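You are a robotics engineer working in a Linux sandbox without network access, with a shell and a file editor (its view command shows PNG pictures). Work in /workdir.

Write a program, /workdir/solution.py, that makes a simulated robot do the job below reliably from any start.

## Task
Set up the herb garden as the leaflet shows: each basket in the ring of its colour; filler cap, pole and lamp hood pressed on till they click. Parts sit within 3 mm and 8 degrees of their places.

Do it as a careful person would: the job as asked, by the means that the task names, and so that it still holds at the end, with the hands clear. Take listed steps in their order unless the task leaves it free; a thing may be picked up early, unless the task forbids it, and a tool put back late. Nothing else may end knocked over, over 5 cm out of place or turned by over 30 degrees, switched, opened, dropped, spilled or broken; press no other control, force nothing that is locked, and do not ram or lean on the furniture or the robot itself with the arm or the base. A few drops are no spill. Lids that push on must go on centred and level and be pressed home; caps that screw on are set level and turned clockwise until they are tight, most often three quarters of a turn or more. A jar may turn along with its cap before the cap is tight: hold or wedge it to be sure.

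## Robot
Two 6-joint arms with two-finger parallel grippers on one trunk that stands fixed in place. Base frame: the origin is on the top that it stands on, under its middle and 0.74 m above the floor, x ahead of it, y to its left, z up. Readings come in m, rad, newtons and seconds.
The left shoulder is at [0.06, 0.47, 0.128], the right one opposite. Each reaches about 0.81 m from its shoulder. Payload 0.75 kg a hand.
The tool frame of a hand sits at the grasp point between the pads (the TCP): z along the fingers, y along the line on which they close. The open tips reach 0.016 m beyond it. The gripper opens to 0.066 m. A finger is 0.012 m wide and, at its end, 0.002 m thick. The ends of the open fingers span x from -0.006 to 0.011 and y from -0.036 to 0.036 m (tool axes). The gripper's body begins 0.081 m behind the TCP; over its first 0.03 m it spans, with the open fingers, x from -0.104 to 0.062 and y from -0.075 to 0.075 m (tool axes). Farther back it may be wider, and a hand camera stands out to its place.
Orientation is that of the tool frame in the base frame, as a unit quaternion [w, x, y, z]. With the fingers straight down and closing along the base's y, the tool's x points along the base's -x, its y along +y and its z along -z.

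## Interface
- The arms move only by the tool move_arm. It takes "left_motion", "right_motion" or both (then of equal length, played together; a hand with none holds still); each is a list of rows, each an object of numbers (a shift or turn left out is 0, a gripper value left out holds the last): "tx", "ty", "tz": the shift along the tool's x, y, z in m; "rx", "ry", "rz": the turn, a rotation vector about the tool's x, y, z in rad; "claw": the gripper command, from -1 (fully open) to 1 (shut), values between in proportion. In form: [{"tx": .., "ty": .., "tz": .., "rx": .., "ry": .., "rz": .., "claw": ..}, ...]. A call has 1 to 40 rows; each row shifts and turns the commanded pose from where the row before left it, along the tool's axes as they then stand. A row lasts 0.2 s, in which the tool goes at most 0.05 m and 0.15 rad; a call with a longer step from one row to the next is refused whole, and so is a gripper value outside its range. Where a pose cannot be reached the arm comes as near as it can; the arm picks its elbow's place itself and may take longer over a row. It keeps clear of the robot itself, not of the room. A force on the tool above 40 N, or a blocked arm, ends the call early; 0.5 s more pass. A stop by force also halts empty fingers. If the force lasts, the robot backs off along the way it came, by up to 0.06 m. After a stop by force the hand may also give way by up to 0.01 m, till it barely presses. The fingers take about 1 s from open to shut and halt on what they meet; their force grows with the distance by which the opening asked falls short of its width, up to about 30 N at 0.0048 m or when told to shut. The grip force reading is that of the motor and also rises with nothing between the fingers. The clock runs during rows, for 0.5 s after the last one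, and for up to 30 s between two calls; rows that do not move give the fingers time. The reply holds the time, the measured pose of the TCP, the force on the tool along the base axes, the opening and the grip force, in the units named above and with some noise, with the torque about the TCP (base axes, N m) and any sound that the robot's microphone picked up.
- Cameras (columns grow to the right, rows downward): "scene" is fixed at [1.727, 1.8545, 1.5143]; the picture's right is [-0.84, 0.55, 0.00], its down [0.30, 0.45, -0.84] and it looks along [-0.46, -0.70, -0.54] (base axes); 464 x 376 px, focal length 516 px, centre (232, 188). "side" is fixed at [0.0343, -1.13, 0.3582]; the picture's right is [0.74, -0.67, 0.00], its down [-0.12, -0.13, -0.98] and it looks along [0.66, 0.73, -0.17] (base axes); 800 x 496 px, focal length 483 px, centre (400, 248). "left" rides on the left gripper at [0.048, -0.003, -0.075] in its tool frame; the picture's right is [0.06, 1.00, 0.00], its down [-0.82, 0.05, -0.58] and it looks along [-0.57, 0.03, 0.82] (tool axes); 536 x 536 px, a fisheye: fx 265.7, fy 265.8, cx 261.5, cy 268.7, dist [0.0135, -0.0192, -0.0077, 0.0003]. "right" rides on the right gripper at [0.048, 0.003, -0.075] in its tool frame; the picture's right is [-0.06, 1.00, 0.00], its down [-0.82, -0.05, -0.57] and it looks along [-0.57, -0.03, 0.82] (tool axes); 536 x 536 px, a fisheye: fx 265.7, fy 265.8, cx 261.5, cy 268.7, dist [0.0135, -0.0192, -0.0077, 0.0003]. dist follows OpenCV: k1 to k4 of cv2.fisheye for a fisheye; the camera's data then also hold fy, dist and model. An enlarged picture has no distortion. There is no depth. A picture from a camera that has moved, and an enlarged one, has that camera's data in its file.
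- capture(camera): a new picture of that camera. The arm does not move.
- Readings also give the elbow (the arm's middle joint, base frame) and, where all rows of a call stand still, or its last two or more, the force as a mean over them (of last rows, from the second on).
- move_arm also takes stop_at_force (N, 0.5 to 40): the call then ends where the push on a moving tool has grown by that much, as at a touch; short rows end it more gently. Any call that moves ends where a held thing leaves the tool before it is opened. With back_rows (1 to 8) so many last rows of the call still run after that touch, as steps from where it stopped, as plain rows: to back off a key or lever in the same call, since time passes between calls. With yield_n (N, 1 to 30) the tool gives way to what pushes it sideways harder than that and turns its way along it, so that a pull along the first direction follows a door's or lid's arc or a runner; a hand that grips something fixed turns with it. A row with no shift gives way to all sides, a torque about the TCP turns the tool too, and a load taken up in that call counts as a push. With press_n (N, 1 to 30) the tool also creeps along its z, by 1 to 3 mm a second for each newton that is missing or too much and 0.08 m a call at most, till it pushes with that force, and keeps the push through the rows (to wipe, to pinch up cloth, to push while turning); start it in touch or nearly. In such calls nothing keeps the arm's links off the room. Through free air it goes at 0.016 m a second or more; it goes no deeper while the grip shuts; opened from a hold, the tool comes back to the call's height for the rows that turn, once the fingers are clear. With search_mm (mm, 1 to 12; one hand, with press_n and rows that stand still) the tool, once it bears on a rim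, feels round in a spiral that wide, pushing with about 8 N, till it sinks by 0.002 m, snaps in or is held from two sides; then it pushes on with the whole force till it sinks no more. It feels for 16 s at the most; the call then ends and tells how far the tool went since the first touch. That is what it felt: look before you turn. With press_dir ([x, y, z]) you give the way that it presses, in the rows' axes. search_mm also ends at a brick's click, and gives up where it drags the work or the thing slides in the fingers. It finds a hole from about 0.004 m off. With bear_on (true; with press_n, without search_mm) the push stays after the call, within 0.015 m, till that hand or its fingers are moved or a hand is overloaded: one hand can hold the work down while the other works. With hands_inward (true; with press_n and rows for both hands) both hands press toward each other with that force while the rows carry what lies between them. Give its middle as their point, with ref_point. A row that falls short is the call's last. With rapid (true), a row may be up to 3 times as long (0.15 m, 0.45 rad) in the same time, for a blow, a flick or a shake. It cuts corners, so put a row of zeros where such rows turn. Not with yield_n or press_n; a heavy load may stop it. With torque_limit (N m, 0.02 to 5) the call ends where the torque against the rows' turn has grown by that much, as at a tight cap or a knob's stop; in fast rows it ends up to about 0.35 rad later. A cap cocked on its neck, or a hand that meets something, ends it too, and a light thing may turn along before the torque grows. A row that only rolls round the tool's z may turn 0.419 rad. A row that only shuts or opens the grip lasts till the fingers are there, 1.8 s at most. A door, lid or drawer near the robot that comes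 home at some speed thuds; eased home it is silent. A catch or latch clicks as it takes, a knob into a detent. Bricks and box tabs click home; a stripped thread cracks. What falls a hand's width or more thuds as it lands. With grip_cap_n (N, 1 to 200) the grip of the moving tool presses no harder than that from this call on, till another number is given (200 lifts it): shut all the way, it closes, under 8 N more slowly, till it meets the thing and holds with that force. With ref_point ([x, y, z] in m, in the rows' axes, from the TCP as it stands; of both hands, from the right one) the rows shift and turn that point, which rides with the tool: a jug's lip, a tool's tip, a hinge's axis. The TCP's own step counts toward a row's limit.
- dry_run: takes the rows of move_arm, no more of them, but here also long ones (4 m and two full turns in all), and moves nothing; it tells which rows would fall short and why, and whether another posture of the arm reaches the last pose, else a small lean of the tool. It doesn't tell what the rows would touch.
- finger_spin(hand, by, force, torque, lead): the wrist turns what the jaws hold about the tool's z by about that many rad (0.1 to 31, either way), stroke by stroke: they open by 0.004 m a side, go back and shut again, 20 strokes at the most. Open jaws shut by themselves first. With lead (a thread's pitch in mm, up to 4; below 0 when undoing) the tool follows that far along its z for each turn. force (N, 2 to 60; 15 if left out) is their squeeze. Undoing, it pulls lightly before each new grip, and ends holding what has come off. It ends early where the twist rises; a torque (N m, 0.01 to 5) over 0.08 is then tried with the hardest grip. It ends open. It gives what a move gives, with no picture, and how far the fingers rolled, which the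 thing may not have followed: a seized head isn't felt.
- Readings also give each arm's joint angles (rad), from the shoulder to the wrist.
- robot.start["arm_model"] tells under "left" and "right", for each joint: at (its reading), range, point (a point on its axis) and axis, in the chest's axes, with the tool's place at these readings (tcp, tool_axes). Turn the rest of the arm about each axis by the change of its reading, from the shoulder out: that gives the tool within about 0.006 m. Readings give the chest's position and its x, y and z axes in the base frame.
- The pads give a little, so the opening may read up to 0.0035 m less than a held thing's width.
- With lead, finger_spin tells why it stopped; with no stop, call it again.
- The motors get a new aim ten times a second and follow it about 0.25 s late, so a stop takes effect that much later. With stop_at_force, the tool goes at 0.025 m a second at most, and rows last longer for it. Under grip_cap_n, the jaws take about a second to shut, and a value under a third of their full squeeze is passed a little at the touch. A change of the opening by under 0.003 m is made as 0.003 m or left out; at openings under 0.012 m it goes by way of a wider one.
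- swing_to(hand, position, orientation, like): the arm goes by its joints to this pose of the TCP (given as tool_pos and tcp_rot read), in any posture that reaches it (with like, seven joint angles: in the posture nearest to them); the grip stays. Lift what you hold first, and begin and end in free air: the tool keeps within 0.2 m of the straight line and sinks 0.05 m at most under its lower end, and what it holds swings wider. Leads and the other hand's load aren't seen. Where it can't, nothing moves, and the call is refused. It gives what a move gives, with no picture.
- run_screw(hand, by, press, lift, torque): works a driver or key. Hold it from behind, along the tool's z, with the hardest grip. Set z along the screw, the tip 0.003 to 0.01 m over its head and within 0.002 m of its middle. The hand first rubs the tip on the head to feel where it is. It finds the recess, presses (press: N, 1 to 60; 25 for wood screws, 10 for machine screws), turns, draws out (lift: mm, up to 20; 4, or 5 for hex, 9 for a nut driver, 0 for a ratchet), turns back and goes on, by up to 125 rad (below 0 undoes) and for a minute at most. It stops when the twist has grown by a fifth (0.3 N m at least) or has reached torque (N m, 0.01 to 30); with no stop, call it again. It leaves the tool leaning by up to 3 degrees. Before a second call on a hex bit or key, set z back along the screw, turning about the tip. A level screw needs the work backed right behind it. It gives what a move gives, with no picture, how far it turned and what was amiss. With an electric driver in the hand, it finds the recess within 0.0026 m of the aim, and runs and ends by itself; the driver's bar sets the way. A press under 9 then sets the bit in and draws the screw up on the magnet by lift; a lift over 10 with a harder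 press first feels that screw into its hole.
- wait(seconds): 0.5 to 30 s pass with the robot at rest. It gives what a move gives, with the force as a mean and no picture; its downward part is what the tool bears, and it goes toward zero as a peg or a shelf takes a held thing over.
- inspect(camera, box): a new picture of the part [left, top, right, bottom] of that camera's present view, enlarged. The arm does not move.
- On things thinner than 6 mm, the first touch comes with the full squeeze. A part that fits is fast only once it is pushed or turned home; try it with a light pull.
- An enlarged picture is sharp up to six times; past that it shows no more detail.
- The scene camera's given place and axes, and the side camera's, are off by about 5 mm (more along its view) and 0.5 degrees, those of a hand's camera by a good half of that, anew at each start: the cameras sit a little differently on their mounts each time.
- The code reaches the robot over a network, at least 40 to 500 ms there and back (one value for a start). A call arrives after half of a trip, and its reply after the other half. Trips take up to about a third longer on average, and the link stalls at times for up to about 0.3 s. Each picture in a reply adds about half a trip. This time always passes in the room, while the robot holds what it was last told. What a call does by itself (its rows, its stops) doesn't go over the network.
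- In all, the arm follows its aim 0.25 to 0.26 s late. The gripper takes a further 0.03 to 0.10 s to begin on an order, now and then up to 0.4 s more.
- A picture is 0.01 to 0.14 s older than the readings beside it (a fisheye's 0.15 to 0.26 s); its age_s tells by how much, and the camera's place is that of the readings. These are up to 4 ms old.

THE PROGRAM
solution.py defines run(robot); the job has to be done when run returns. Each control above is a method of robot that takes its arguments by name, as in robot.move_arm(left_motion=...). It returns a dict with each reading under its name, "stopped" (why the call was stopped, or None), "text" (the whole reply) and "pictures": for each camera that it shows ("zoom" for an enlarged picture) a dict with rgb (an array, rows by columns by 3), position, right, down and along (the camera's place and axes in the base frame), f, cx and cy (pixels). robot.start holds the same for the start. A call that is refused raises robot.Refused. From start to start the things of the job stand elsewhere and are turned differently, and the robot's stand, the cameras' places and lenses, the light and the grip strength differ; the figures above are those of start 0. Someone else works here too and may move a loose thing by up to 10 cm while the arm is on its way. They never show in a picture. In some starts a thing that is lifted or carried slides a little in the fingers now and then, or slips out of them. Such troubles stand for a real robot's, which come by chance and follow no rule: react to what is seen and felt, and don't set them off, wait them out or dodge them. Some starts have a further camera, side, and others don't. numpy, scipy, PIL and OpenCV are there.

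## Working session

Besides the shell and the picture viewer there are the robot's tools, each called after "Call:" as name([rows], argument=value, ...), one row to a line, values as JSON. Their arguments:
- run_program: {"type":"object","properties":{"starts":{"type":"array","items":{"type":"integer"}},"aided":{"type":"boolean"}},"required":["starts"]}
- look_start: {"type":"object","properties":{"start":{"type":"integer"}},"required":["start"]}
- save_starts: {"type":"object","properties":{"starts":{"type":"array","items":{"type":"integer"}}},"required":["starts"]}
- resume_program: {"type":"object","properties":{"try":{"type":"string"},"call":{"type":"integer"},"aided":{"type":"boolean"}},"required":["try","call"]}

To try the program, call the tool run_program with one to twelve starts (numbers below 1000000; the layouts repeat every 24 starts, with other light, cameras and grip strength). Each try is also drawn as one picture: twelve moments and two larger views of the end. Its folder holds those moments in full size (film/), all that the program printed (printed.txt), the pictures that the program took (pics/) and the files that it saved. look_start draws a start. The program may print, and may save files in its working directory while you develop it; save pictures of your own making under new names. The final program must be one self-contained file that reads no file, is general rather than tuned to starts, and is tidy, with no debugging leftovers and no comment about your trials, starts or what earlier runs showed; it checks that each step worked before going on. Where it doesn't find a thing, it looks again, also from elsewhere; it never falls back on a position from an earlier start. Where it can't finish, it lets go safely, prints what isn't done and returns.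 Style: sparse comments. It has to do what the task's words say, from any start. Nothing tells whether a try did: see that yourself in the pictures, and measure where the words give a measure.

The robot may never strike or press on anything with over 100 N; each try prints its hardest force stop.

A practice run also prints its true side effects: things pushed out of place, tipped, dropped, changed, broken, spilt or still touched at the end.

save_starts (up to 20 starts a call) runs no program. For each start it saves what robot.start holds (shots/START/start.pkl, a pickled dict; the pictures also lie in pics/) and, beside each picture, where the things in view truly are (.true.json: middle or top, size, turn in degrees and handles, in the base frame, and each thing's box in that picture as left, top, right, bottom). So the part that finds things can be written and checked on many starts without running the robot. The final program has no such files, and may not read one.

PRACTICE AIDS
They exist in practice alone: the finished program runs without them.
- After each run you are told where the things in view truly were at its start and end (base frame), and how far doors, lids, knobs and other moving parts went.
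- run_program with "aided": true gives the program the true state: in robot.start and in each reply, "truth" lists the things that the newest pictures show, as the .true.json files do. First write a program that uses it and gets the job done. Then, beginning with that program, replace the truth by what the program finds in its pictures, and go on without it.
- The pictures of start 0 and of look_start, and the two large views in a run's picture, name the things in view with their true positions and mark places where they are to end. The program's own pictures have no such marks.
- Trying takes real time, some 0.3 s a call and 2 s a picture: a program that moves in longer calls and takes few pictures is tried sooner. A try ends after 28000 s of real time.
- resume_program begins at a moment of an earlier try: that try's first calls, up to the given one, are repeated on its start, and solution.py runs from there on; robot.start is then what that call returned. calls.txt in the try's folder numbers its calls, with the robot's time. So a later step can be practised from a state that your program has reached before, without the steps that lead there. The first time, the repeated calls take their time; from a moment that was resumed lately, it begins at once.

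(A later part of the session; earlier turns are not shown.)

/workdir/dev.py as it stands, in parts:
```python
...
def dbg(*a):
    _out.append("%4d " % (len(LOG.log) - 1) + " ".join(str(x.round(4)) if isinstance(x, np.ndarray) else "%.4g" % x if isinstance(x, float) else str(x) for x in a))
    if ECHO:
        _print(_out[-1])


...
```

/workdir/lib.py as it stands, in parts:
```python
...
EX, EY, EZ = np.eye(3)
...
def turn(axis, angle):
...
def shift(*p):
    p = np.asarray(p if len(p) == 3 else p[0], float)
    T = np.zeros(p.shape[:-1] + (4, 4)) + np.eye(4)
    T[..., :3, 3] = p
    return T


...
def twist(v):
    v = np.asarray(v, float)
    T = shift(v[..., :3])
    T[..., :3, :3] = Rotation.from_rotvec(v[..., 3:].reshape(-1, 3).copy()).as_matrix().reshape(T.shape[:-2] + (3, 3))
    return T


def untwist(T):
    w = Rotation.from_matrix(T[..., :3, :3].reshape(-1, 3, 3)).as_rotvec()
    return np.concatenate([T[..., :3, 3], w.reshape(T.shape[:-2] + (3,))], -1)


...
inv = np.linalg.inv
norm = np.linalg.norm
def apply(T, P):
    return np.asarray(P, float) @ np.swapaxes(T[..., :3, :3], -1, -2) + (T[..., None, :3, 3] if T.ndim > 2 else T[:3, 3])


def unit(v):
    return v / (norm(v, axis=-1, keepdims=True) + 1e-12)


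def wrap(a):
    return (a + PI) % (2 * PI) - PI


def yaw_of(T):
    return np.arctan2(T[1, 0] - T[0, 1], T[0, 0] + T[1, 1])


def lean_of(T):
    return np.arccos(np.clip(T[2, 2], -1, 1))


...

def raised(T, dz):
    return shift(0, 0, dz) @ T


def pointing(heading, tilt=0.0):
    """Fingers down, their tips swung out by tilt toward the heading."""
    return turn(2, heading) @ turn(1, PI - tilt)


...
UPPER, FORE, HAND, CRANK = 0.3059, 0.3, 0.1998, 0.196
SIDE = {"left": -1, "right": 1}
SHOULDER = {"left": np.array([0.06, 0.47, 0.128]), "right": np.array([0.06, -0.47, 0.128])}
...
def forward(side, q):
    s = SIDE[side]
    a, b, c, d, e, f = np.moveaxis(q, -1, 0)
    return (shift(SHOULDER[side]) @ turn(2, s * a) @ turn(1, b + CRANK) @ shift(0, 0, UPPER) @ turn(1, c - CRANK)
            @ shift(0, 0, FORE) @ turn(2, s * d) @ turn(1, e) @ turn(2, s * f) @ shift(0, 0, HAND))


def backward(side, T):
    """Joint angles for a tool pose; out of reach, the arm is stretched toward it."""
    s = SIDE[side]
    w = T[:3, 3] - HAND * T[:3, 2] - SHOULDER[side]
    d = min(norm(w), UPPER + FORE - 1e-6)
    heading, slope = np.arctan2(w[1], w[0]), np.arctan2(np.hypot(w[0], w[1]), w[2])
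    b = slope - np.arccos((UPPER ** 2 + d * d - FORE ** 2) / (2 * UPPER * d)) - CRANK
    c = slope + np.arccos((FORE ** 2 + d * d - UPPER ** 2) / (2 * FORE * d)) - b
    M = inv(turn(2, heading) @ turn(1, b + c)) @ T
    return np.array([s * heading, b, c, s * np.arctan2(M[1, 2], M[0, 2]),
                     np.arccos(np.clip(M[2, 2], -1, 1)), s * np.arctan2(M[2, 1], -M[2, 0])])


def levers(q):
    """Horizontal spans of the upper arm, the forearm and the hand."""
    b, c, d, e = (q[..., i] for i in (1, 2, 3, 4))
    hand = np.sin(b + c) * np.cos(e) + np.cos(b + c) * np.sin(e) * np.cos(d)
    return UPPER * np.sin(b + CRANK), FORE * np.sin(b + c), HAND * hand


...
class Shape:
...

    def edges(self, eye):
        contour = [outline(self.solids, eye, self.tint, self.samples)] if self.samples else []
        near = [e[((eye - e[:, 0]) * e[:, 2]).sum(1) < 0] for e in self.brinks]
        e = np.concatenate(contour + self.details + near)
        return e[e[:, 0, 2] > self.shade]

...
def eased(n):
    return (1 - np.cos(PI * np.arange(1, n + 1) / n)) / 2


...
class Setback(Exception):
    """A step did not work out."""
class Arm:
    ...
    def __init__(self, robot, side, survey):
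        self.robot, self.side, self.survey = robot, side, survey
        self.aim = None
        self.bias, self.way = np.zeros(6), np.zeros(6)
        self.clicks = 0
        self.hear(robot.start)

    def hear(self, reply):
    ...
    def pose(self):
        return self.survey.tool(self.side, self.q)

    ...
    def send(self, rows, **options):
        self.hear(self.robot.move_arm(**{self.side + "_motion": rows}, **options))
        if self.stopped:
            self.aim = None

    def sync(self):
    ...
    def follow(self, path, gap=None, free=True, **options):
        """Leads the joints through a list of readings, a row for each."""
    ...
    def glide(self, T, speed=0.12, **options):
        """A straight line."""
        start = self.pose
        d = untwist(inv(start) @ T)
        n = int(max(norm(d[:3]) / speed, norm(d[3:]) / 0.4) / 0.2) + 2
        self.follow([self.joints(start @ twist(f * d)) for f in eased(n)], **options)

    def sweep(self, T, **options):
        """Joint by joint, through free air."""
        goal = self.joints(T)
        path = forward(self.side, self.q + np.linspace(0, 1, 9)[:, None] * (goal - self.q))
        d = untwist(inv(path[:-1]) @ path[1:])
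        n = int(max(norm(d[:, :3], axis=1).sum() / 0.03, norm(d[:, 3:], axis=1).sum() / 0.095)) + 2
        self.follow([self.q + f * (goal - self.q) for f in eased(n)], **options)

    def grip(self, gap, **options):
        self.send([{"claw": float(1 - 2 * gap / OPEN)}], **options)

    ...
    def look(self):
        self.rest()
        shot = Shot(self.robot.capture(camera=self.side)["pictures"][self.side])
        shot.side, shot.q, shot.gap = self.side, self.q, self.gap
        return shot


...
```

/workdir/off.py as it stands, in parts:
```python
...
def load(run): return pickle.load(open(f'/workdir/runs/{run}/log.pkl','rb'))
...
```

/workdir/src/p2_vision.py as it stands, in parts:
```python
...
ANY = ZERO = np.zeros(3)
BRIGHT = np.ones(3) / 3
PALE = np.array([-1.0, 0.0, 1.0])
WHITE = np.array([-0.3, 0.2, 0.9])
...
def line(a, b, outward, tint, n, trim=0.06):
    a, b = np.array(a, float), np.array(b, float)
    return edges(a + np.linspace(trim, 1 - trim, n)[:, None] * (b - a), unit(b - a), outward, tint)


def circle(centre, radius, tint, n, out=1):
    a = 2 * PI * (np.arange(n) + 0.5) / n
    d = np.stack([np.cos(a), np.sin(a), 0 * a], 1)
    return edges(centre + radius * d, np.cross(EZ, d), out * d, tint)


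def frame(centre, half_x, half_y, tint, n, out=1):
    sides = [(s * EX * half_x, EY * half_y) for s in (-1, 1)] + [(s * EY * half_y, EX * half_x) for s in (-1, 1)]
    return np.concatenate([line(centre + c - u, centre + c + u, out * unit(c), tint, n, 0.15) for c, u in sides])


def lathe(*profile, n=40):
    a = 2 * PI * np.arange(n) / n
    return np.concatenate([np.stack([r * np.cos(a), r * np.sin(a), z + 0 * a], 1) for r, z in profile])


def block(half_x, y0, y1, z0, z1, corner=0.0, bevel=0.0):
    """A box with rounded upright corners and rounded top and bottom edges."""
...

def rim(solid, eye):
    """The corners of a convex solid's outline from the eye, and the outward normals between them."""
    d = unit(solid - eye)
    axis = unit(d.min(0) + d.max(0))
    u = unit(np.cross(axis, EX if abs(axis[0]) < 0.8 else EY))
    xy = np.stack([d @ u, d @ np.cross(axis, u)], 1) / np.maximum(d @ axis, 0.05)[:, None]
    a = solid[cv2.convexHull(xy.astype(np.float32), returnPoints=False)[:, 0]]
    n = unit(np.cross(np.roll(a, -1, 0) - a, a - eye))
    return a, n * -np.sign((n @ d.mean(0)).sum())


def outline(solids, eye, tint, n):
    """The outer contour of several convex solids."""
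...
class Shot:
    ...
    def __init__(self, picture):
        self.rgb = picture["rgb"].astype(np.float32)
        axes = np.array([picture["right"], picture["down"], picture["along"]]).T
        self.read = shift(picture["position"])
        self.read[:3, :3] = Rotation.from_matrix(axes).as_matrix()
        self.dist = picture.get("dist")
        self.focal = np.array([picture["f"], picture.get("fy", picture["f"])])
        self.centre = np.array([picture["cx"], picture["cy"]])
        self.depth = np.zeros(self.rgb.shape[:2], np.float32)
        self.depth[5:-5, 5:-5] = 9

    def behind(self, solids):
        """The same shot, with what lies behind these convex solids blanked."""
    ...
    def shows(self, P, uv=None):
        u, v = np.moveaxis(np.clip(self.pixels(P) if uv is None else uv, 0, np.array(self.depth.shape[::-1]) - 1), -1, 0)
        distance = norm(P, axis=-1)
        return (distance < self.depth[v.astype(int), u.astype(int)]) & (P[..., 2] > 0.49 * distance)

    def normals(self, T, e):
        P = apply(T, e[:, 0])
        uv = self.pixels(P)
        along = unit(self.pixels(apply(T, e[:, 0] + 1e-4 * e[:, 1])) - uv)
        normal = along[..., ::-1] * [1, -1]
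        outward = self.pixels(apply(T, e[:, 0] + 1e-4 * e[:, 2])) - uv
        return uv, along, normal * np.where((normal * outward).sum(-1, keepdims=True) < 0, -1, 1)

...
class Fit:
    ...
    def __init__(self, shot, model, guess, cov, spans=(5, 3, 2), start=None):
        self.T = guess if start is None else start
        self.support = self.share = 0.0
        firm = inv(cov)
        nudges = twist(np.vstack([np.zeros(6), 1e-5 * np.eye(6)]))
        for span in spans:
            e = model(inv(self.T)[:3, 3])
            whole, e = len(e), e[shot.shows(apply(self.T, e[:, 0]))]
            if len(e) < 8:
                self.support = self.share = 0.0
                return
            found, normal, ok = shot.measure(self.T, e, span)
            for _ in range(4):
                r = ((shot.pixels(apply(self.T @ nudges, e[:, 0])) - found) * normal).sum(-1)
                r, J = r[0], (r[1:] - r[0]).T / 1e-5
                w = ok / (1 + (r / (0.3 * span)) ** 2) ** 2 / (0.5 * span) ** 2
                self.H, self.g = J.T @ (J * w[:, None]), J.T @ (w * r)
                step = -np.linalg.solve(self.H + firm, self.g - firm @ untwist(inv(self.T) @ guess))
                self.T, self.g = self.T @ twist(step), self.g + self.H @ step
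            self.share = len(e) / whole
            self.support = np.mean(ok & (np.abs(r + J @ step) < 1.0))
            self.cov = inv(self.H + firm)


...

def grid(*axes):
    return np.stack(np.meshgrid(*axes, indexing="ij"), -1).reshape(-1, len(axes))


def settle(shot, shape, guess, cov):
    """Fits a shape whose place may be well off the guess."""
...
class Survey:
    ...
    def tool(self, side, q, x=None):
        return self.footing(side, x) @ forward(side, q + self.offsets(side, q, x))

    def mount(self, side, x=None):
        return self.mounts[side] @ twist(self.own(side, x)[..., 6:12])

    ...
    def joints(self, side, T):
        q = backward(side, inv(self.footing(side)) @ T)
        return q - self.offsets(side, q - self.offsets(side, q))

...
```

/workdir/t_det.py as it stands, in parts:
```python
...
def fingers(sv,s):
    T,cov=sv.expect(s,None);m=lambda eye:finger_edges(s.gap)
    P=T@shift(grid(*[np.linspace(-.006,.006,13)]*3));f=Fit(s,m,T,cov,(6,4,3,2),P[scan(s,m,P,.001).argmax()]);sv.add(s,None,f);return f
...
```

View /tmp/m.png

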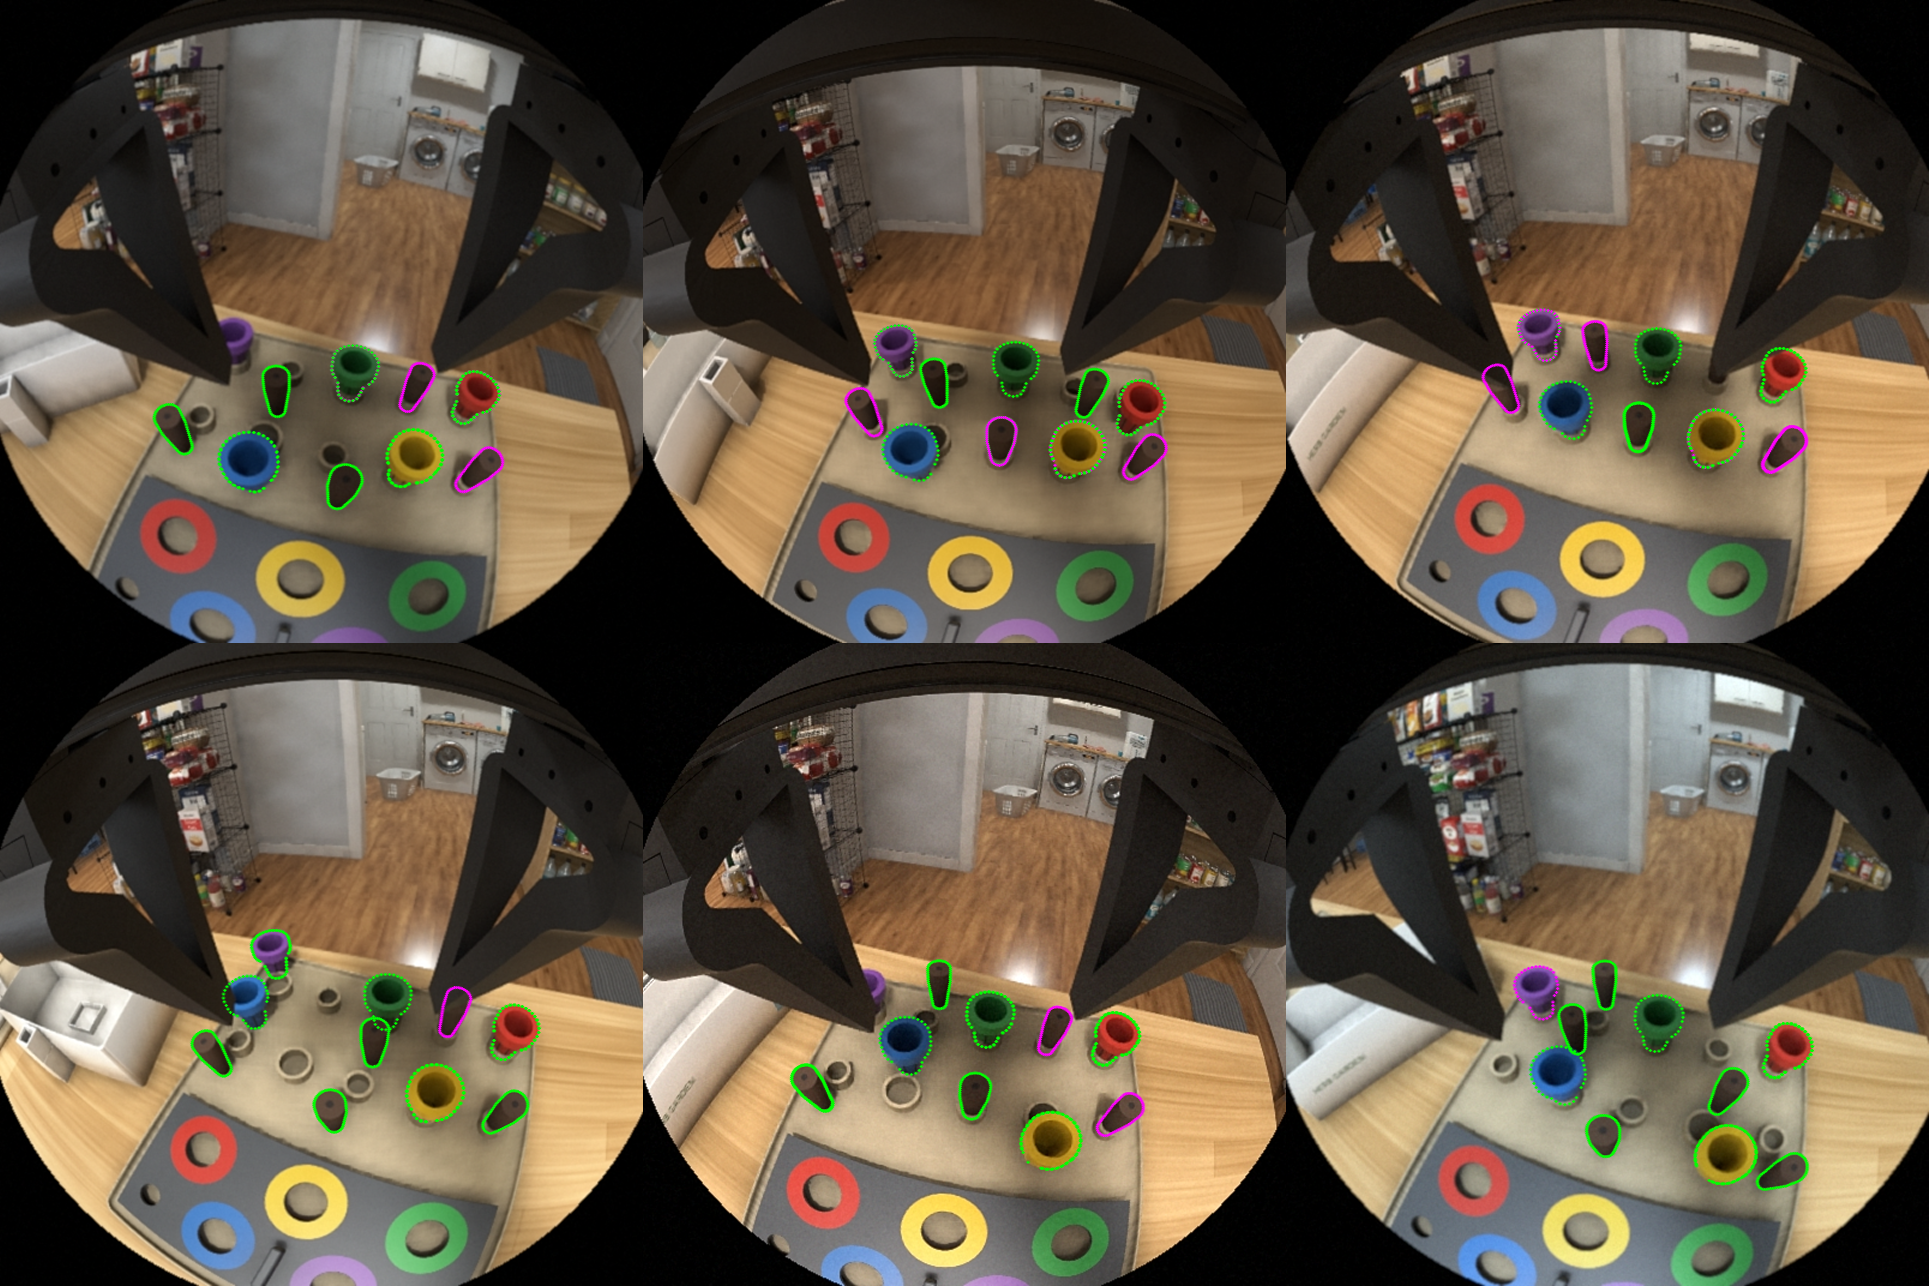

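```bash
cd /workdir && python3 t_small.py 7 0 2 3 4 5 6; cp /tmp/m.png /tmp/m1.png; python3 t_small.py 8 0 3 5
```

```text
0 dome 0.3s 1.00/0.97/1.00(130,133,128) 1.00/0.97/1.00(128,132,126) 1.00/0.92/1.00(127,132,127) 1.00/0.99/1.00(126,130,124) 0.90/0.99/0.79(119,123,119) 0.68/0.39/1.00(40,39,39) 0.48/0.90/1.00(127,132,127)
0 pump 3.2s 1.00/1.00/1.00(39,38,39) 0.71/1.00/1.00(39,38,39)
0 cap 0.2s 0.92/0.68/1.00(210,208,211) 0.89/0.92/0.94(146,140,133) 0.66/0.44/1.00(208,204,206)
0 pole 1.8s 0.80/0.26/1.00(205,203,201) 0.77/0.34/1.00(204,202,200)
2 dome 0.3s 1.00/0.99/1.00(146,148,136) 1.00/1.00/1.00(146,148,136) 1.00/0.99/1.00(140,142,132) 1.00/0.92/1.00(141,144,134) 0.98/0.91/1.00(132,137,128) 0.73/0.44/1.00(45,43,40) 0.58/0.90/1.00(142,145,134)
2 pump 3.7s 1.00/1.00/1.00(45,42,38) 0.68/1.00/1.00(45,42,38)
2 cap 0.2s 0.80/0.89/1.00(155,146,134) 0.79/0.65/1.00(203,191,177) 0.62/0.53/1.00(140,145,135)
2 pole 2.1s 0.79/0.34/1.00(234,228,217) 0.79/0.78/1.00(113,97,72)
3 dome 0.3s 1.00/0.89/1.00(159,166,152) 1.00/0.98/1.00(154,162,148) 1.00/0.99/1.00(156,164,151) 1.00/0.97/1.00(150,157,146) 1.00/0.76/1.00(142,151,141) 0.74/0.33/1.00(45,46,44) 0.57/0.23/1.00(161,164,138)
3 pump 3.6s 1.00/1.00/1.00(46,46,45) 0.74/1.00/1.00(46,46,45)
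3 cap 0.2s 0.85/0.72/0.84(220,211,203) 0.75/0.93/0.71(158,154,141) 0.68/0.60/1.00(143,153,143)
3 pole 2.0s 0.84/0.84/0.80(122,107,79) 0.81/0.85/0.78(127,111,81)
4 dome 0.3s 1.00/0.97/1.00(172,169,154) 1.00/0.86/1.00(168,164,150) 1.00/0.88/1.00(167,165,150) 1.00/0.97/1.00(161,159,146) 0.82/0.98/0.67(146,145,134) 0.78/0.41/1.00(48,45,43) 0.63/0.27/1.00(166,162,134)
4 pump 3.5s 1.00/1.00/1.00(49,46,44) 0.77/1.00/1.00(49,46,44)
4 cap 0.2s 0.97/0.68/1.00(252,236,223) 0.64/0.57/1.00(167,165,150) 0.62/0.64/1.00(161,159,146)
4 pole 1.8s 0.80/0.43/1.00(254,251,238) 0.78/0.54/1.00(254,254,241)
5 dome 0.3s 1.00/0.99/1.00(162,162,150) 1.00/0.97/1.00(161,162,150) 1.00/0.99/1.00(159,160,147) 1.00/0.80/1.00(157,159,148) 1.00/0.94/1.00(149,151,142) 0.78/0.37/1.00(52,50,49) 0.49/0.93/1.00(150,151,142)
5 pump 3.2s 1.00/1.00/1.00(54,51,51) 0.73/1.00/1.00(53,51,51)
5 cap 0.2s 0.98/0.70/1.00(254,247,242) 0.72/0.51/1.00(156,158,147) 0.71/0.62/1.00(151,152,144)
5 pole 1.8s 0.74/0.51/1.00(254,248,239) 0.73/0.47/1.00(254,248,239)
6 dome 0.3s 1.00/0.99/1.00(150,158,153) 1.00/1.00/1.00(140,149,148) 1.00/0.98/1.00(150,157,152) 0.99/0.90/1.00(151,158,154) 0.99/0.82/1.00(151,158,153) 0.69/0.28/1.00(43,44,45) 0.56/0.88/1.00(151,158,154)
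6 pump 3.5s 1.00/1.00/1.00(48,49,50) 0.68/1.00/1.00(48,49,50)
6 cap 0.2s 0.97/0.65/1.00(239,239,242) 0.90/0.93/1.00(158,154,147) 0.67/0.51/1.00(143,151,150)
6 pole 1.9s 0.85/0.83/1.00(113,100,79) 0.81/0.45/1.00(231,231,231)
0 dome 0.3s 1.00/1.00/1.00(118,125,121) 0.97/0.96/1.00(119,127,124) 0.96/0.97/1.00(117,124,121) 0.91/0.87/0.83(121,128,125) 0.73/0.46/1.00(29,29,28) 0.65/0.92/1.00(117,124,121) 0.44/0.24/1.00(133,122,111)
0 pump 3.2s 0.99/1.00/1.00(29,28,28) 0.70/1.00/1.00(29,28,28)
0 cap 0.2s 0.85/0.82/1.00(185,182,178) 0.62/0.38/1.00(195,193,190) 0.54/0.55/1.00(117,125,123)
0 pole 1.9s 0.81/0.85/1.00(119,103,79) 0.81/0.80/1.00(98,85,66)
3 dome 0.3s 1.00/1.00/1.00(153,163,152) 1.00/1.00/1.00(146,156,145) 0.95/0.93/1.00(148,159,148) 0.88/0.90/1.00(149,159,148) 0.88/0.60/1.00(33,33,30) 0.79/1.00/0.61(154,163,151) 0.60/0.32/0.83(152,157,132)
3 pump 3.6s 1.00/1.00/1.00(38,38,35) 0.95/1.00/1.00(38,38,36)
3 cap 0.2s 0.90/0.84/1.00(231,229,216) 0.65/0.62/1.00(195,171,146) 0.62/0.30/1.00(223,220,205)
3 pole 2.0s 0.85/0.79/1.00(124,110,84) 0.84/0.82/1.00(120,106,82)
5 dome 0.3s 1.00/0.91/1.00(148,151,143) 1.00/1.00/1.00(143,147,138) 0.96/1.00/0.92(145,148,139) 0.85/0.53/1.00(39,37,37) 0.66/1.00/0.42(148,148,136) 0.59/1.00/1.00(143,147,138) 0.59/1.00/0.40(147,149,141)
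5 pump 3.4s 1.00/1.00/1.00(43,41,39) 0.81/1.00/1.00(44,41,39)
5 cap 0.2s 0.92/0.88/1.00(216,206,194) 0.65/0.64/1.00(201,187,171) 0.63/0.61/1.00(144,150,142)
5 pole 1.9s 0.82/0.80/1.00(144,119,87) 0.81/0.78/1.00(127,106,80)
```

View /tmp/m1.png

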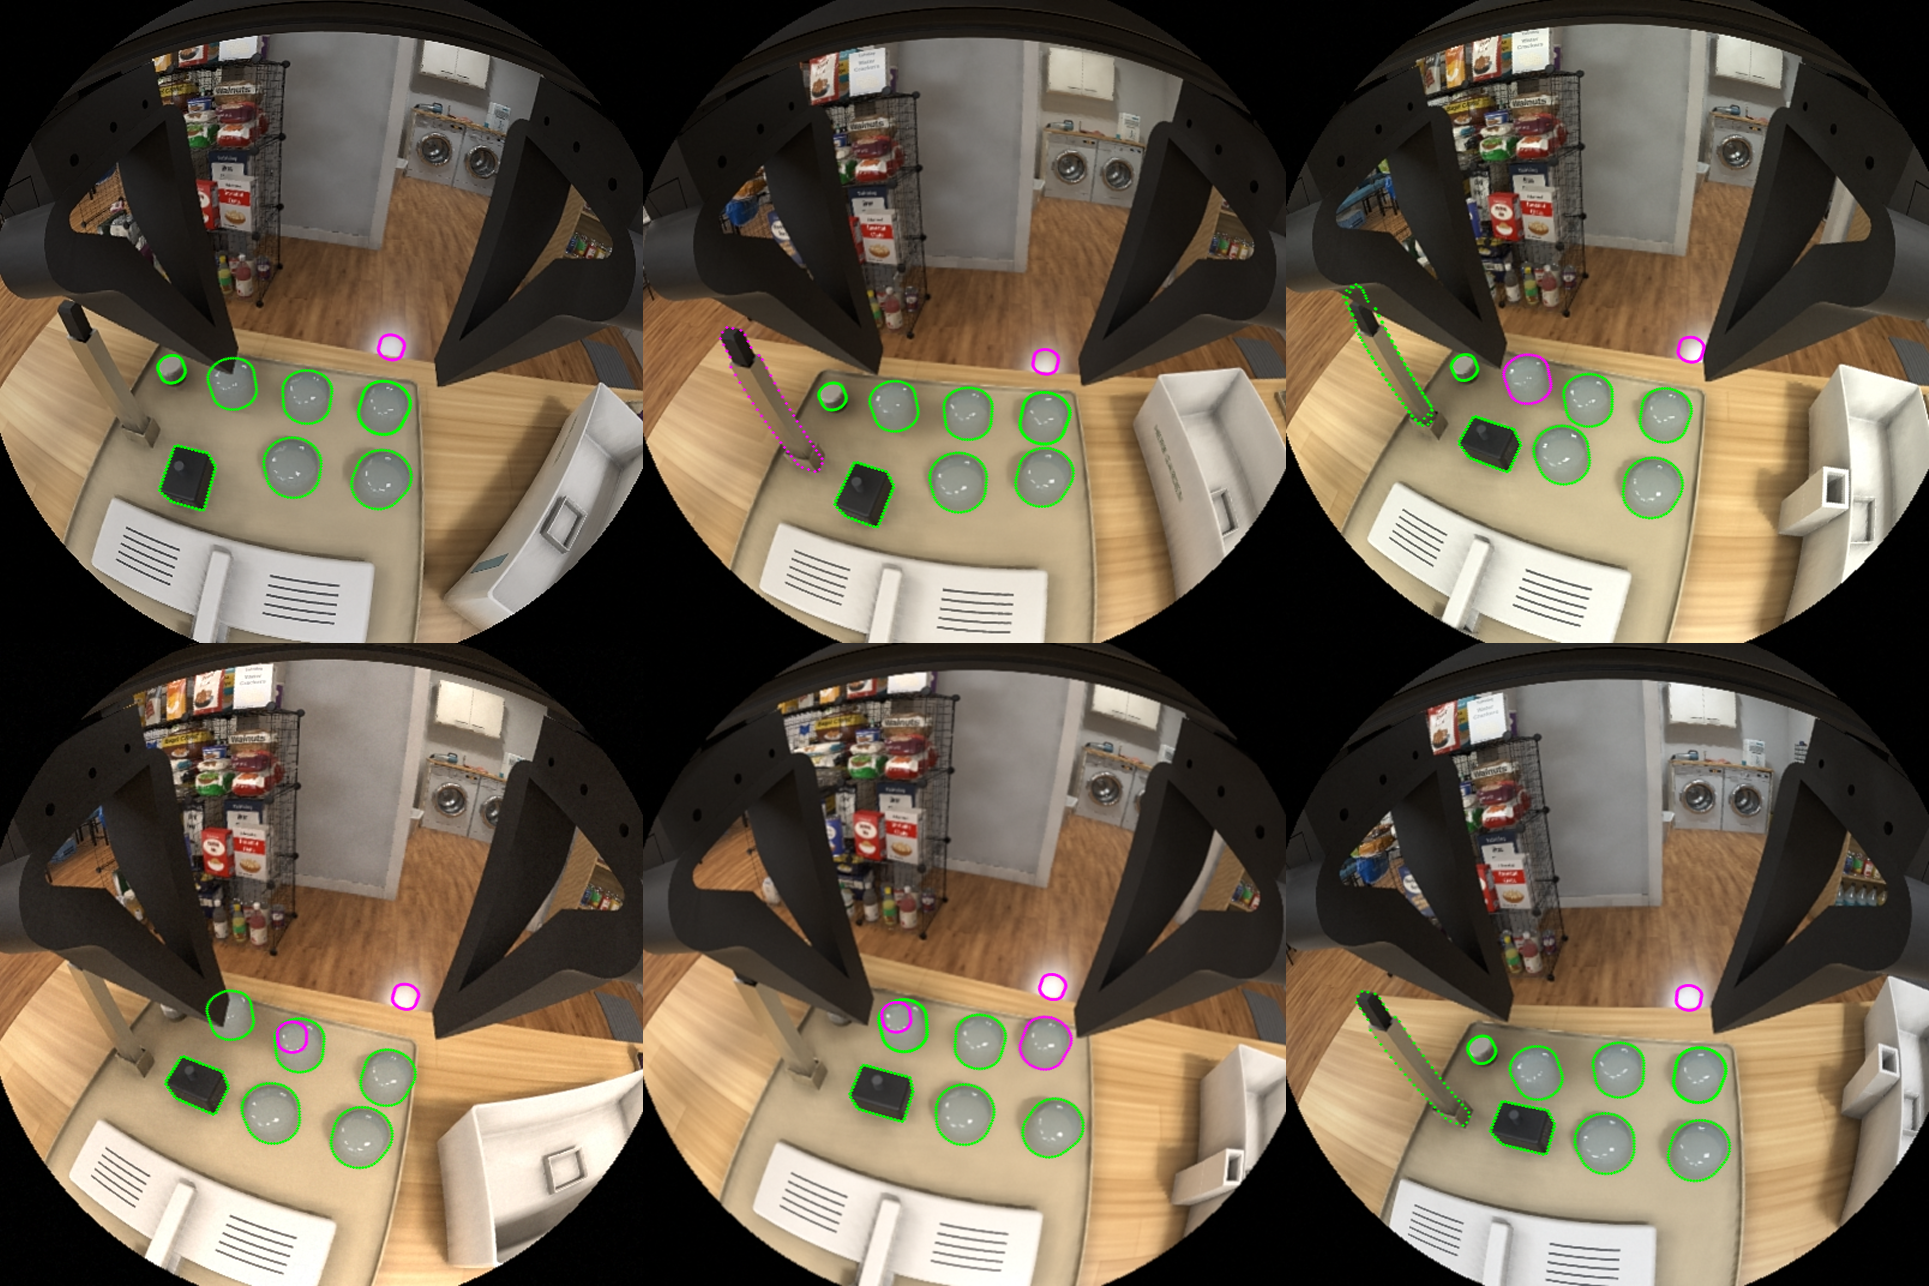

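```bash
cd /workdir && python3 - <<'E'
p='src/p1_geom.py';s=open(p).read()
a=s.index('def backward');b=s.index('def levers')
s=s[:a]+'''def wrist_of(side, T):
    return T[..., :3, 3] - HAND * T[..., :3, 2] - SHOULDER[side]


def backward(side, T):
    """Joint angles for a tool pose; out of reach, the arm is stretched toward it."""
    s = SIDE[side]
    x, y, z = np.moveaxis(wrist_of(side, T), -1, 0)
    d = np.clip(np.sqrt(x * x + y * y + z * z), 0.1, UPPER + FORE - 1e-6)
    heading, slope = np.arctan2(y, x), np.arctan2(np.hypot(x, y), z)
    b = slope - np.arccos((UPPER ** 2 + d * d - FORE ** 2) / (2 * UPPER * d)) - CRANK
    c = slope + np.arccos((FORE ** 2 + d * d - UPPER ** 2) / (2 * FORE * d)) - b
    M = inv(turn(2, heading) @ turn(1, b + c)) @ T
    return np.stack([s * heading, b, c, s * np.arctan2(M[..., 1, 2], M[..., 0, 2]),
                     np.arccos(np.clip(M[..., 2, 2], -1, 1)), s * np.arctan2(M[..., 2, 1], -M[..., 2, 0])], -1)


def elbow_of(side, q):
    upper = turn(2, SIDE[side] * q[..., 0]) @ turn(1, q[..., 1] + CRANK)
    return SHOULDER[side] + UPPER * upper[..., :3, 2]


'''+s[b:]
s=s.replace('''def yaw_of(T):
    return np.arctan2(T[1, 0] - T[0, 1], T[0, 0] + T[1, 1])


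def lean_of(T):
    return np.arccos(np.clip(T[2, 2], -1, 1))
''','''def yaw_of(T):
    return np.arctan2(T[..., 1, 0] - T[..., 0, 1], T[..., 0, 0] + T[..., 1, 1])


def lean_of(T):
    return np.arccos(np.clip(T[..., 2, 2], -1, 1))
''')
s=s.replace('''def raised(T, dz):
    return shift(0, 0, dz) @ T
''','''def raised(T, dz):
    return shift(np.multiply.outer(dz, EZ)) @ T
''')
s=s.replace('''def pointing(heading''','''def grid(*axes):
    return np.stack(np.meshgrid(*axes, indexing="ij"), -1).reshape(-1, len(axes))


def pointing(heading''')
open(p,'w').write(s)

p='src/p2_vision.py';s=open(p).read()
s=s.replace('''def grid(*axes):
    return np.stack(np.meshgrid(*axes, indexing="ij"), -1).reshape(-1, len(axes))


''','')
s=s.replace('''def rim(solid, eye):''','''FACETS = np.concatenate([lathe((1, 0), n=16), unit(lathe((1, 1), (1, -1), n=8)), [EZ, -EZ]])


def hull(solid):
    """A convex solid as its extent along each facet direction."""
    return (solid @ FACETS.T).max(0)


def rim(solid, eye):''')
s=s.replace('''        self.depth[5:-5, 5:-5] = 9
''','''        self.depth[5:-5, 5:-5] = 9
        self.blockers = []
''')
s=s.replace('''    def normals(self, T, e):''','''    def unblocked(self, P):
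        free = self.shows(P)
        end = 1 - 0.004 / norm(P, axis=1)
        for M, extent in self.blockers:
            a, b = FACETS @ M[:3, 3] - extent - 0.001, apply(M, P) @ FACETS.T - extent - 0.001
            t = a / (a - b + 1e-12)
            enter = np.where(a > 0, np.where(b > 0, 2, t), 0).max(1)
            leave = np.where((a <= 0) & (b > 0), t, 1).min(1)
            free &= enter >= np.minimum(leave, end)
        return free

    def normals(self, T, e):''')
s=s.replace("e[shot.shows(apply(self.T, e[:, 0]))]","e[shot.unblocked(apply(self.T, e[:, 0]))]")
open(p,'w').write(s)
E
cat > src/p3_models.py <<'E'


# ---------------------------------------------------------------- the parts

TRAY = 0.004
HUES = {"green": (-0.6, 1, -0.4), "yellow": (0.5, 0.5, -1), "red": (1, -0.5, -0.5),
        "purple": (0.45, -1, 0.55), "blue": (-1, 0, 1)}
PAINTS = {"green": (25, 70, 30), "yellow": (130, 100, 14), "red": (135, 35, 27),
          "purple": (85, 48, 108), "blue": (17, 52, 96)}
RINGS = {"green": (-0.09, -0.0283, 0), "yellow": (0, -0.0283, 0), "red": (0.09, -0.0283, 0),
         "purple": (-0.045, 0.0298, 0), "blue": (0.045, 0.0298, 0)}
FILLER = np.array([0.11, 0.034, 0])
SOCKET = np.array([0, 0.077, 0.075])
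PINCH = np.array([0.003, 0, 0.008])
ALL_ROUND = range(0, 360, 15)


def pinches(point, width, headings, tilts):
    """Tool poses that pinch a point of a part, each with the width between the fingers."""
    return [(shift(point) @ pointing(*np.radians([heading, tilt])) @ shift(-PINCH), width)
            for tilt in tilts for heading in headings]


class Shape:
    """A kind of part.

    contours: convex solids whose outline shows, each group with its tint and number of samples
    details: further edges; brinks: edges that show only where they hide a drop
    shade: the height under which edges are of no use
    turns: the symmetry, 0 if round; rest: its height when it stands loose
    """

    def __init__(self, contours, grips, squeeze, paint=None, details=(), brinks=(), bulk=None, shade=-1.0,
                 turns=0, rest=TRAY):
        self.contours, self.details, self.brinks, self.shade = contours, list(details), brinks, shade
        self.grips, self.widths = (np.array(a) for a in zip(*grips))
        self.squeeze, self.paint, self.turns, self.rest = squeeze, paint, turns, rest
        self.solids = bulk or [solid for solids, _, _ in contours for solid in solids]
        self.hulls = [hull(solid) for solid in self.solids]
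        self.size = max(norm(solid[:, :2], axis=1).max() for solid in self.solids)
        self.height = max(solid[:, 2].max() for solid in self.solids)
        self.cloud = np.concatenate([cloud(solid) for solid in self.solids])

    def edges(self, eye, thin=1):
        near = [e[((eye - e[:, 0]) * e[:, 2]).sum(1) < 0] for e in self.brinks]
        e = np.concatenate([outline(solids, eye, tint, n) for solids, tint, n in self.contours] + self.details + near)
        return e[e[:, 0, 2] > self.shade]

    def rough(self, eye):
        if not self.contours:
            return self.edges(eye)[::5]
        return np.concatenate([outline(solids, eye, tint, 64 // len(self.contours)) for solids, tint, _ in self.contours])


def cloud(solid):
    """Points that fill a solid well enough to check its way."""
    low, high = solid.min(0), solid.max(0)
    points = grid(*[np.linspace(a, b, int((b - a) / 0.025) + 2) for a, b in zip(low, high)])
    points = np.concatenate([points[(points @ FACETS.T < hull(solid) + 0.002).all(1)], solid[(solid @ FACETS.T).argmax(0)]])
    return np.unique(points.round(3), axis=0)


def tank_shape():
    socket = block(0.0165, 0.0645, 0.0895, 0, 0.075)
    walls = [block(0.135, y - 0.002, y + 0.002, 0, 0.075) for y in (-0.0605, 0.0605)]
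    ends = [block(0.002, -0.0625, 0.0625, 0, 0.075) + x * EX for x in (-0.133, 0.133)]
    grips = pinches((0, 0.079, 0.066), 0.033, (90, 270), (0, 15, 30))
    for x, y in grid([-0.1, -0.05, 0.05, 0.1], [-0.061, 0.061]).tolist() + [(0, -0.061)]:
        grips += pinches((x, y, 0.062), 0.003, (0, 180), (0, 15))
    for x in (-0.1335, 0.1335):
        grips += pinches((x, 0, 0.062), 0.003, (90, 270), (0, 15))
    return Shape([([block(0.135, -0.0625, 0.0625, 0, 0.075, 0.007), socket], WHITE, 220)], grips, 25,
                 details=[frame(SOCKET, 0.0125, 0.0085, -BRIGHT, 4)],
                 brinks=[frame(0.075 * EZ, 0.1318, 0.0593, BRIGHT, 20, -1)],
                 bulk=walls + ends + [socket], shade=0.025, turns=1, rest=0)


def deck_shape():
    details = [circle(FILLER, 0.0097, ANY, 12)]
    for colour, at in RINGS.items():
        details += [circle(at, 0.0291, HUES[colour], 36), circle(at, 0.0153, HUES[colour], 18, -1)]
    return Shape([], pinches((0, 0.02, 0.0115), 0.006, (90, 270), range(0, 45, 4)), 40, details=details,
                 bulk=[block(0.135, -0.0625, 0.0625, -0.004, 0), block(0.003, 0.012, 0.048, 0, 0.016)],
                 turns=1, rest=TRAY + 0.012)


def hood_shape():
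    slits = [line((s * 0.035, y + t * 0.001, 0.014), (s * 0.085, y + t * 0.001, 0.014), t * EY, -BRIGHT, 3, 0.15)
             for s in (-1, 1) for y in -0.07 + 0.008 * np.arange(-2, 3) for t in (-1, 1)]
    solids = [block(0.1095, -0.1065, -0.0335, 0, 0.014, 0.004, 0.003), block(0.0145, -0.0115, 0.0115, 0, 0.03),
              block(0.006, -0.095, -0.0115, 0.002, 0.028)]
    return Shape([(solids, WHITE, 200)], pinches((0, -0.055, 0.0245), 0.012, (90, 270), range(0, 35, 5)), 40,
                 details=slits, turns=1)


def pole_shape():
    tenon = np.concatenate([block(0.008, -0.005, 0.005, 0.137, 0.159), block(0.006, -0.003, 0.003, 0.159, 0.162)])
    grips = pinches((0, 0, 0.147), 0.016, (90, 270), (0, 5)) + pinches((0, 0, 0.147), 0.01, (0, 180), (0, 5))
    return Shape([([block(0.011, -0.007, 0.007, 0, 0.137)], ANY, 110), ([tenon], -BRIGHT, 60)], grips, 40, turns=2)


def pump_shape():
    solids = [block(0.022, -0.016, 0.016, 0, 0.03, 0.0025, 0.0025), lathe((0.004, 0.03), (0.004, 0.042), n=12)]
    grips = pinches((0, 0, 0.0245), 0.032, (0, 180), range(-15, 35, 5)) + pinches((0, 0, 0.0245), 0.044, (90, 270), (0, 10))
    return Shape([(solids, -BRIGHT, 100)], grips, 25, (45, 44, 43), turns=2)


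def round_shape(profiles, tint, height, width, squeeze, paint, tilts, details=()):
    return Shape([([lathe(*profile) for profile in profiles], tint, 100)],
                 pinches((0, 0, height), width, ALL_ROUND, tilts), squeeze, paint, details)


TANK, DECK, HOOD, POLE, PUMP = tank_shape(), deck_shape(), hood_shape(), pole_shape(), pump_shape()
BASKETS = {colour: round_shape([[(0.02, 0.034), (0.02, 0.044)], [(0.0104, 0), (0.015, 0.034)]], HUES[colour],
                               0.043, 0.039, 12, PAINTS[colour], range(0, 55, 5),
                               [circle((0, 0, 0.044), 0.014, BRIGHT, 30, -1)]) for colour in HUES}
CONE = round_shape([[(0.007, 0), (0.0105, 0.034), (0.0105, 0.05)]], -BRIGHT, 0.044, 0.021, 6, (56, 42, 33), range(0, 55, 5))
DOME = round_shape([[(0.023, 0), (0.023, 0.0245), (0.0155, 0.0325), (0.006, 0.0342)]], 1.5 * PALE, 0.017, 0.046, 9,
                   (142, 146, 138), range(0, 45, 5))
CAP = round_shape([[(0.014, 0.008), (0.014, 0.02), (0.012, 0.022)]], WHITE, 0.018, 0.028, 20, (190, 185, 176), range(0, 35, 5))


def finger_edges(gap):
    e = []
    for s in (-1, 1):
        y = s * gap / 2
        e += [line((-0.0015, y, 0.0154), (-0.0124, y, -0.05), (-1, -s, 0), -BRIGHT, 24, 0.03),
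              line((-0.0015, y, 0.0154), (0.0083, y, 0.0154), (0, -s, 1), -BRIGHT, 10, 0.15),
              line((0.0083, y + s * 0.0018, 0.0154), (0.0174, y + s * 0.0105, -0.02), (1, s, 0), -BRIGHT, 20, 0.05)]
    return np.concatenate(e)


def finger_solids(gap):
    blade = [(-0.0015, 0, 0.0154), (0.0083, 0, 0.0154), (0.0083, 0.002, 0.0154), (-0.0015, 0.002, 0.0154),
             (-0.014, 0, -0.06), (-0.014, 0.02, -0.06), (0.025, 0, -0.05), (0.025, 0.019, -0.05)]
    knuckle = [(x, y, z) for x, z in ((0.023, -0.04), (0.031, -0.048), (0.031, -0.06), (-0.005, -0.075))
               for y in (0, 0.024)]
    return [(np.array(p) + [0, gap / 2, 0]) * [1, s, 1] for s in (-1, 1) for p in (blade, knuckle)]


def finger_balls(gap):
    """Balls (x, y, z, radius) that cover the fingers."""
    up, across, out, side = grid(np.linspace(0, 1, 9) ** 1.3, np.linspace(0, 1, 4), [0, 1], [-1, 1]).T
    x = (1 - across) * (-0.004 - 0.012 * up) + across * (0.009 + 0.021 * up)
    return np.c_[x, side * (gap / 2 + out * (0.003 + 0.02 * up)), 0.016 - 0.074 * up, 0.002 * up]


BODY = np.concatenate([
    grid([-0.01, 0.01], np.linspace(-0.063, 0.063, 8), [-0.088], [0.018]),
    grid([-0.015, 0.015], np.linspace(-0.045, 0.045, 5), [-0.068], [0.016]),
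    grid([0.035, 0.053], [-0.008, 0.008], [-0.084, -0.105], [0.016]),
    grid([-0.04, -0.067, -0.094], [-0.016, 0.016], [-0.11, -0.13], [0.022]),
    grid([0], [0], [-0.125, -0.16, -0.2], [0.045])])
E
python3 - <<'E'
p='/workdir/src/p3_models.py';s=open(p).read()
s=s.replace("def edges(self, eye, thin=1):","def edges(self, eye):")
open(p,'w').write(s)
p='/workdir/src/p4_arm.py';s=open(p).read()
s=s.replace('''        self.clicks = 0
        self.hear''','''        self.clicks = 0
        self.load = self.hold = None
        self.hear''')
s=s.replace('''            if self.stopped:
                return
        if free:''','''            if self.stopped:
                raise Setback(f"the {self.side} arm was stopped: {self.stopped}")
        if free:''')
s=s.replace("self.follow([self.joints(start @ twist(f * d)) for f in eased(n)], **options)","self.follow(self.joints(start @ twist(eased(n)[:, None] * d)), **options)")
a=s.index('    def sweep');b=s.index('    def grip')
s=s[:a]+'''    def sweep(self, goal, **options):
        """Joint by joint to these readings, through free air."""
        path = forward(self.side, np.linspace(self.q, goal, 9))
        d = untwist(inv(path[:-1]) @ path[1:])
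        n = int(max(norm(d[:, :3], axis=1).sum() / 0.03, norm(d[:, 3:], axis=1).sum() / 0.095)) + 2
        self.follow(self.q + eased(n)[:, None] * (goal - self.q), **options)

    def trim(self, T, point, tolerance=0.0005):
        """Brings a point of the tool over its place at T. The last bit is left to the wrist, which sticks least."""
        def miss(poses):
            return np.c_[(T - poses)[:, :2] @ np.r_[point, 1], 0.03 * wrap(yaw_of(T @ inv(poses)))]

        for attempt in range(5):
            q = self.q + np.vstack([np.zeros(6), 1e-4 * np.eye(6)[3:]])
            m = miss(self.survey.tool(self.side, q))
            dbg("   trim", m[0] * 1e3)  #D
            if norm(m[0]) < tolerance:
                return
            if attempt < 2 and norm(m[0, :2]) > 0.004:
                self.glide(raised(T, max(0.0, self.pose[2, 3] - T[2, 3] - 0.002)))
            else:
                step = np.linalg.solve((m[0] - m[1:]).T / 1e-4, m[0])
                self.follow([self.q + np.r_[0, 0, 0, np.clip(step, -0.04, 0.04)]] * 2)

    def sink(self, z, speed=0.04, **options):
        """Straight down, till the tool is at this height."""
        self.glide(raised(self.pose, z - self.pose[2, 3]), speed, **options)

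'''+s[b:]
s=s.replace('''        shot.side, shot.q, shot.gap = self.side, self.q, self.gap
        return shot
''','''        shot.side, shot.q, shot.gap = self.side, self.q, self.gap
        return shot.behind([apply(inv(self.survey.mount(self.side)), solid) for solid in finger_solids(self.gap)])
''')
open(p,'w').write(s)
E
cat > build.py <<'E'
import glob,sys,re
src=''.join(open(f).read() for f in sorted(glob.glob('/workdir/src/p*.py')))
clean=''.join(l for l in src.splitlines(True) if not l.rstrip().endswith('#D'))
open('/workdir/lib.py','w').write(src+open('/workdir/dev.py').read())
if sys.argv[1:]==['final']: open('/workdir/solution.py','w').write(clean)
elif sys.argv[1:]: open('/workdir/solution.py','w').write(src+''.join(open(f).read() if f.endswith('.py') else '\n'+f+'\n' for f in sys.argv[1:]))
E
python3 - <<'E'
import sys;sys.path.insert(0,'/workdir')
import json,glob,numpy as np
for k in (0,5,11,17):
    t=json.load(open(glob.glob(f'/workdir/shots/{k}/pics/*scene.true.json')[0]))
    t=t['things'] if isinstance(t,dict) else t
    print(k,[ (x['name'],x.get('centre'),x.get('yaw'),x.get('size')) for x in t if 'basket' not in x['name'] and 'dome' not in x['name'] and 'cone' not in x['name']])
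E
```

```text
0 [('herb garden tank', [0.483, 0.097, 0.038], 138.0, [0.27, 0.152, 0.075]), ('water pump', [0.5, 0.461, 0.025], -176.0, [0.044, 0.032, 0.042]), ('grow deck', [0.422, -0.233, 0.018], 94.0, [0.27, 0.125, 0.028])]
5 [('herb garden tank', [0.478, 0.076, 0.038], -8.0, [0.27, 0.152, 0.075]), ('water pump', [0.527, 0.431, 0.025], 93.0, [0.044, 0.032, 0.042]), ('grow deck', [0.405, -0.235, 0.018], 95.0, [0.27, 0.125, 0.028])]
11 [('herb garden tank', [0.475, 0.072, 0.038], 171.0, [0.27, 0.152, 0.075]), ('water pump', [0.499, 0.486, 0.025], -162.0, [0.044, 0.032, 0.042]), ('grow deck', [0.412, -0.217, 0.018], 90.0, [0.27, 0.125, 0.028])]
17 [('herb garden tank', [0.502, 0.084, 0.038], 4.0, [0.27, 0.152, 0.075]), ('water pump', [0.524, 0.432, 0.025], -159.0, [0.044, 0.032, 0.042]), ('grow deck', [0.414, -0.23, 0.018], 93.0, [0.27, 0.125, 0.028])]
```

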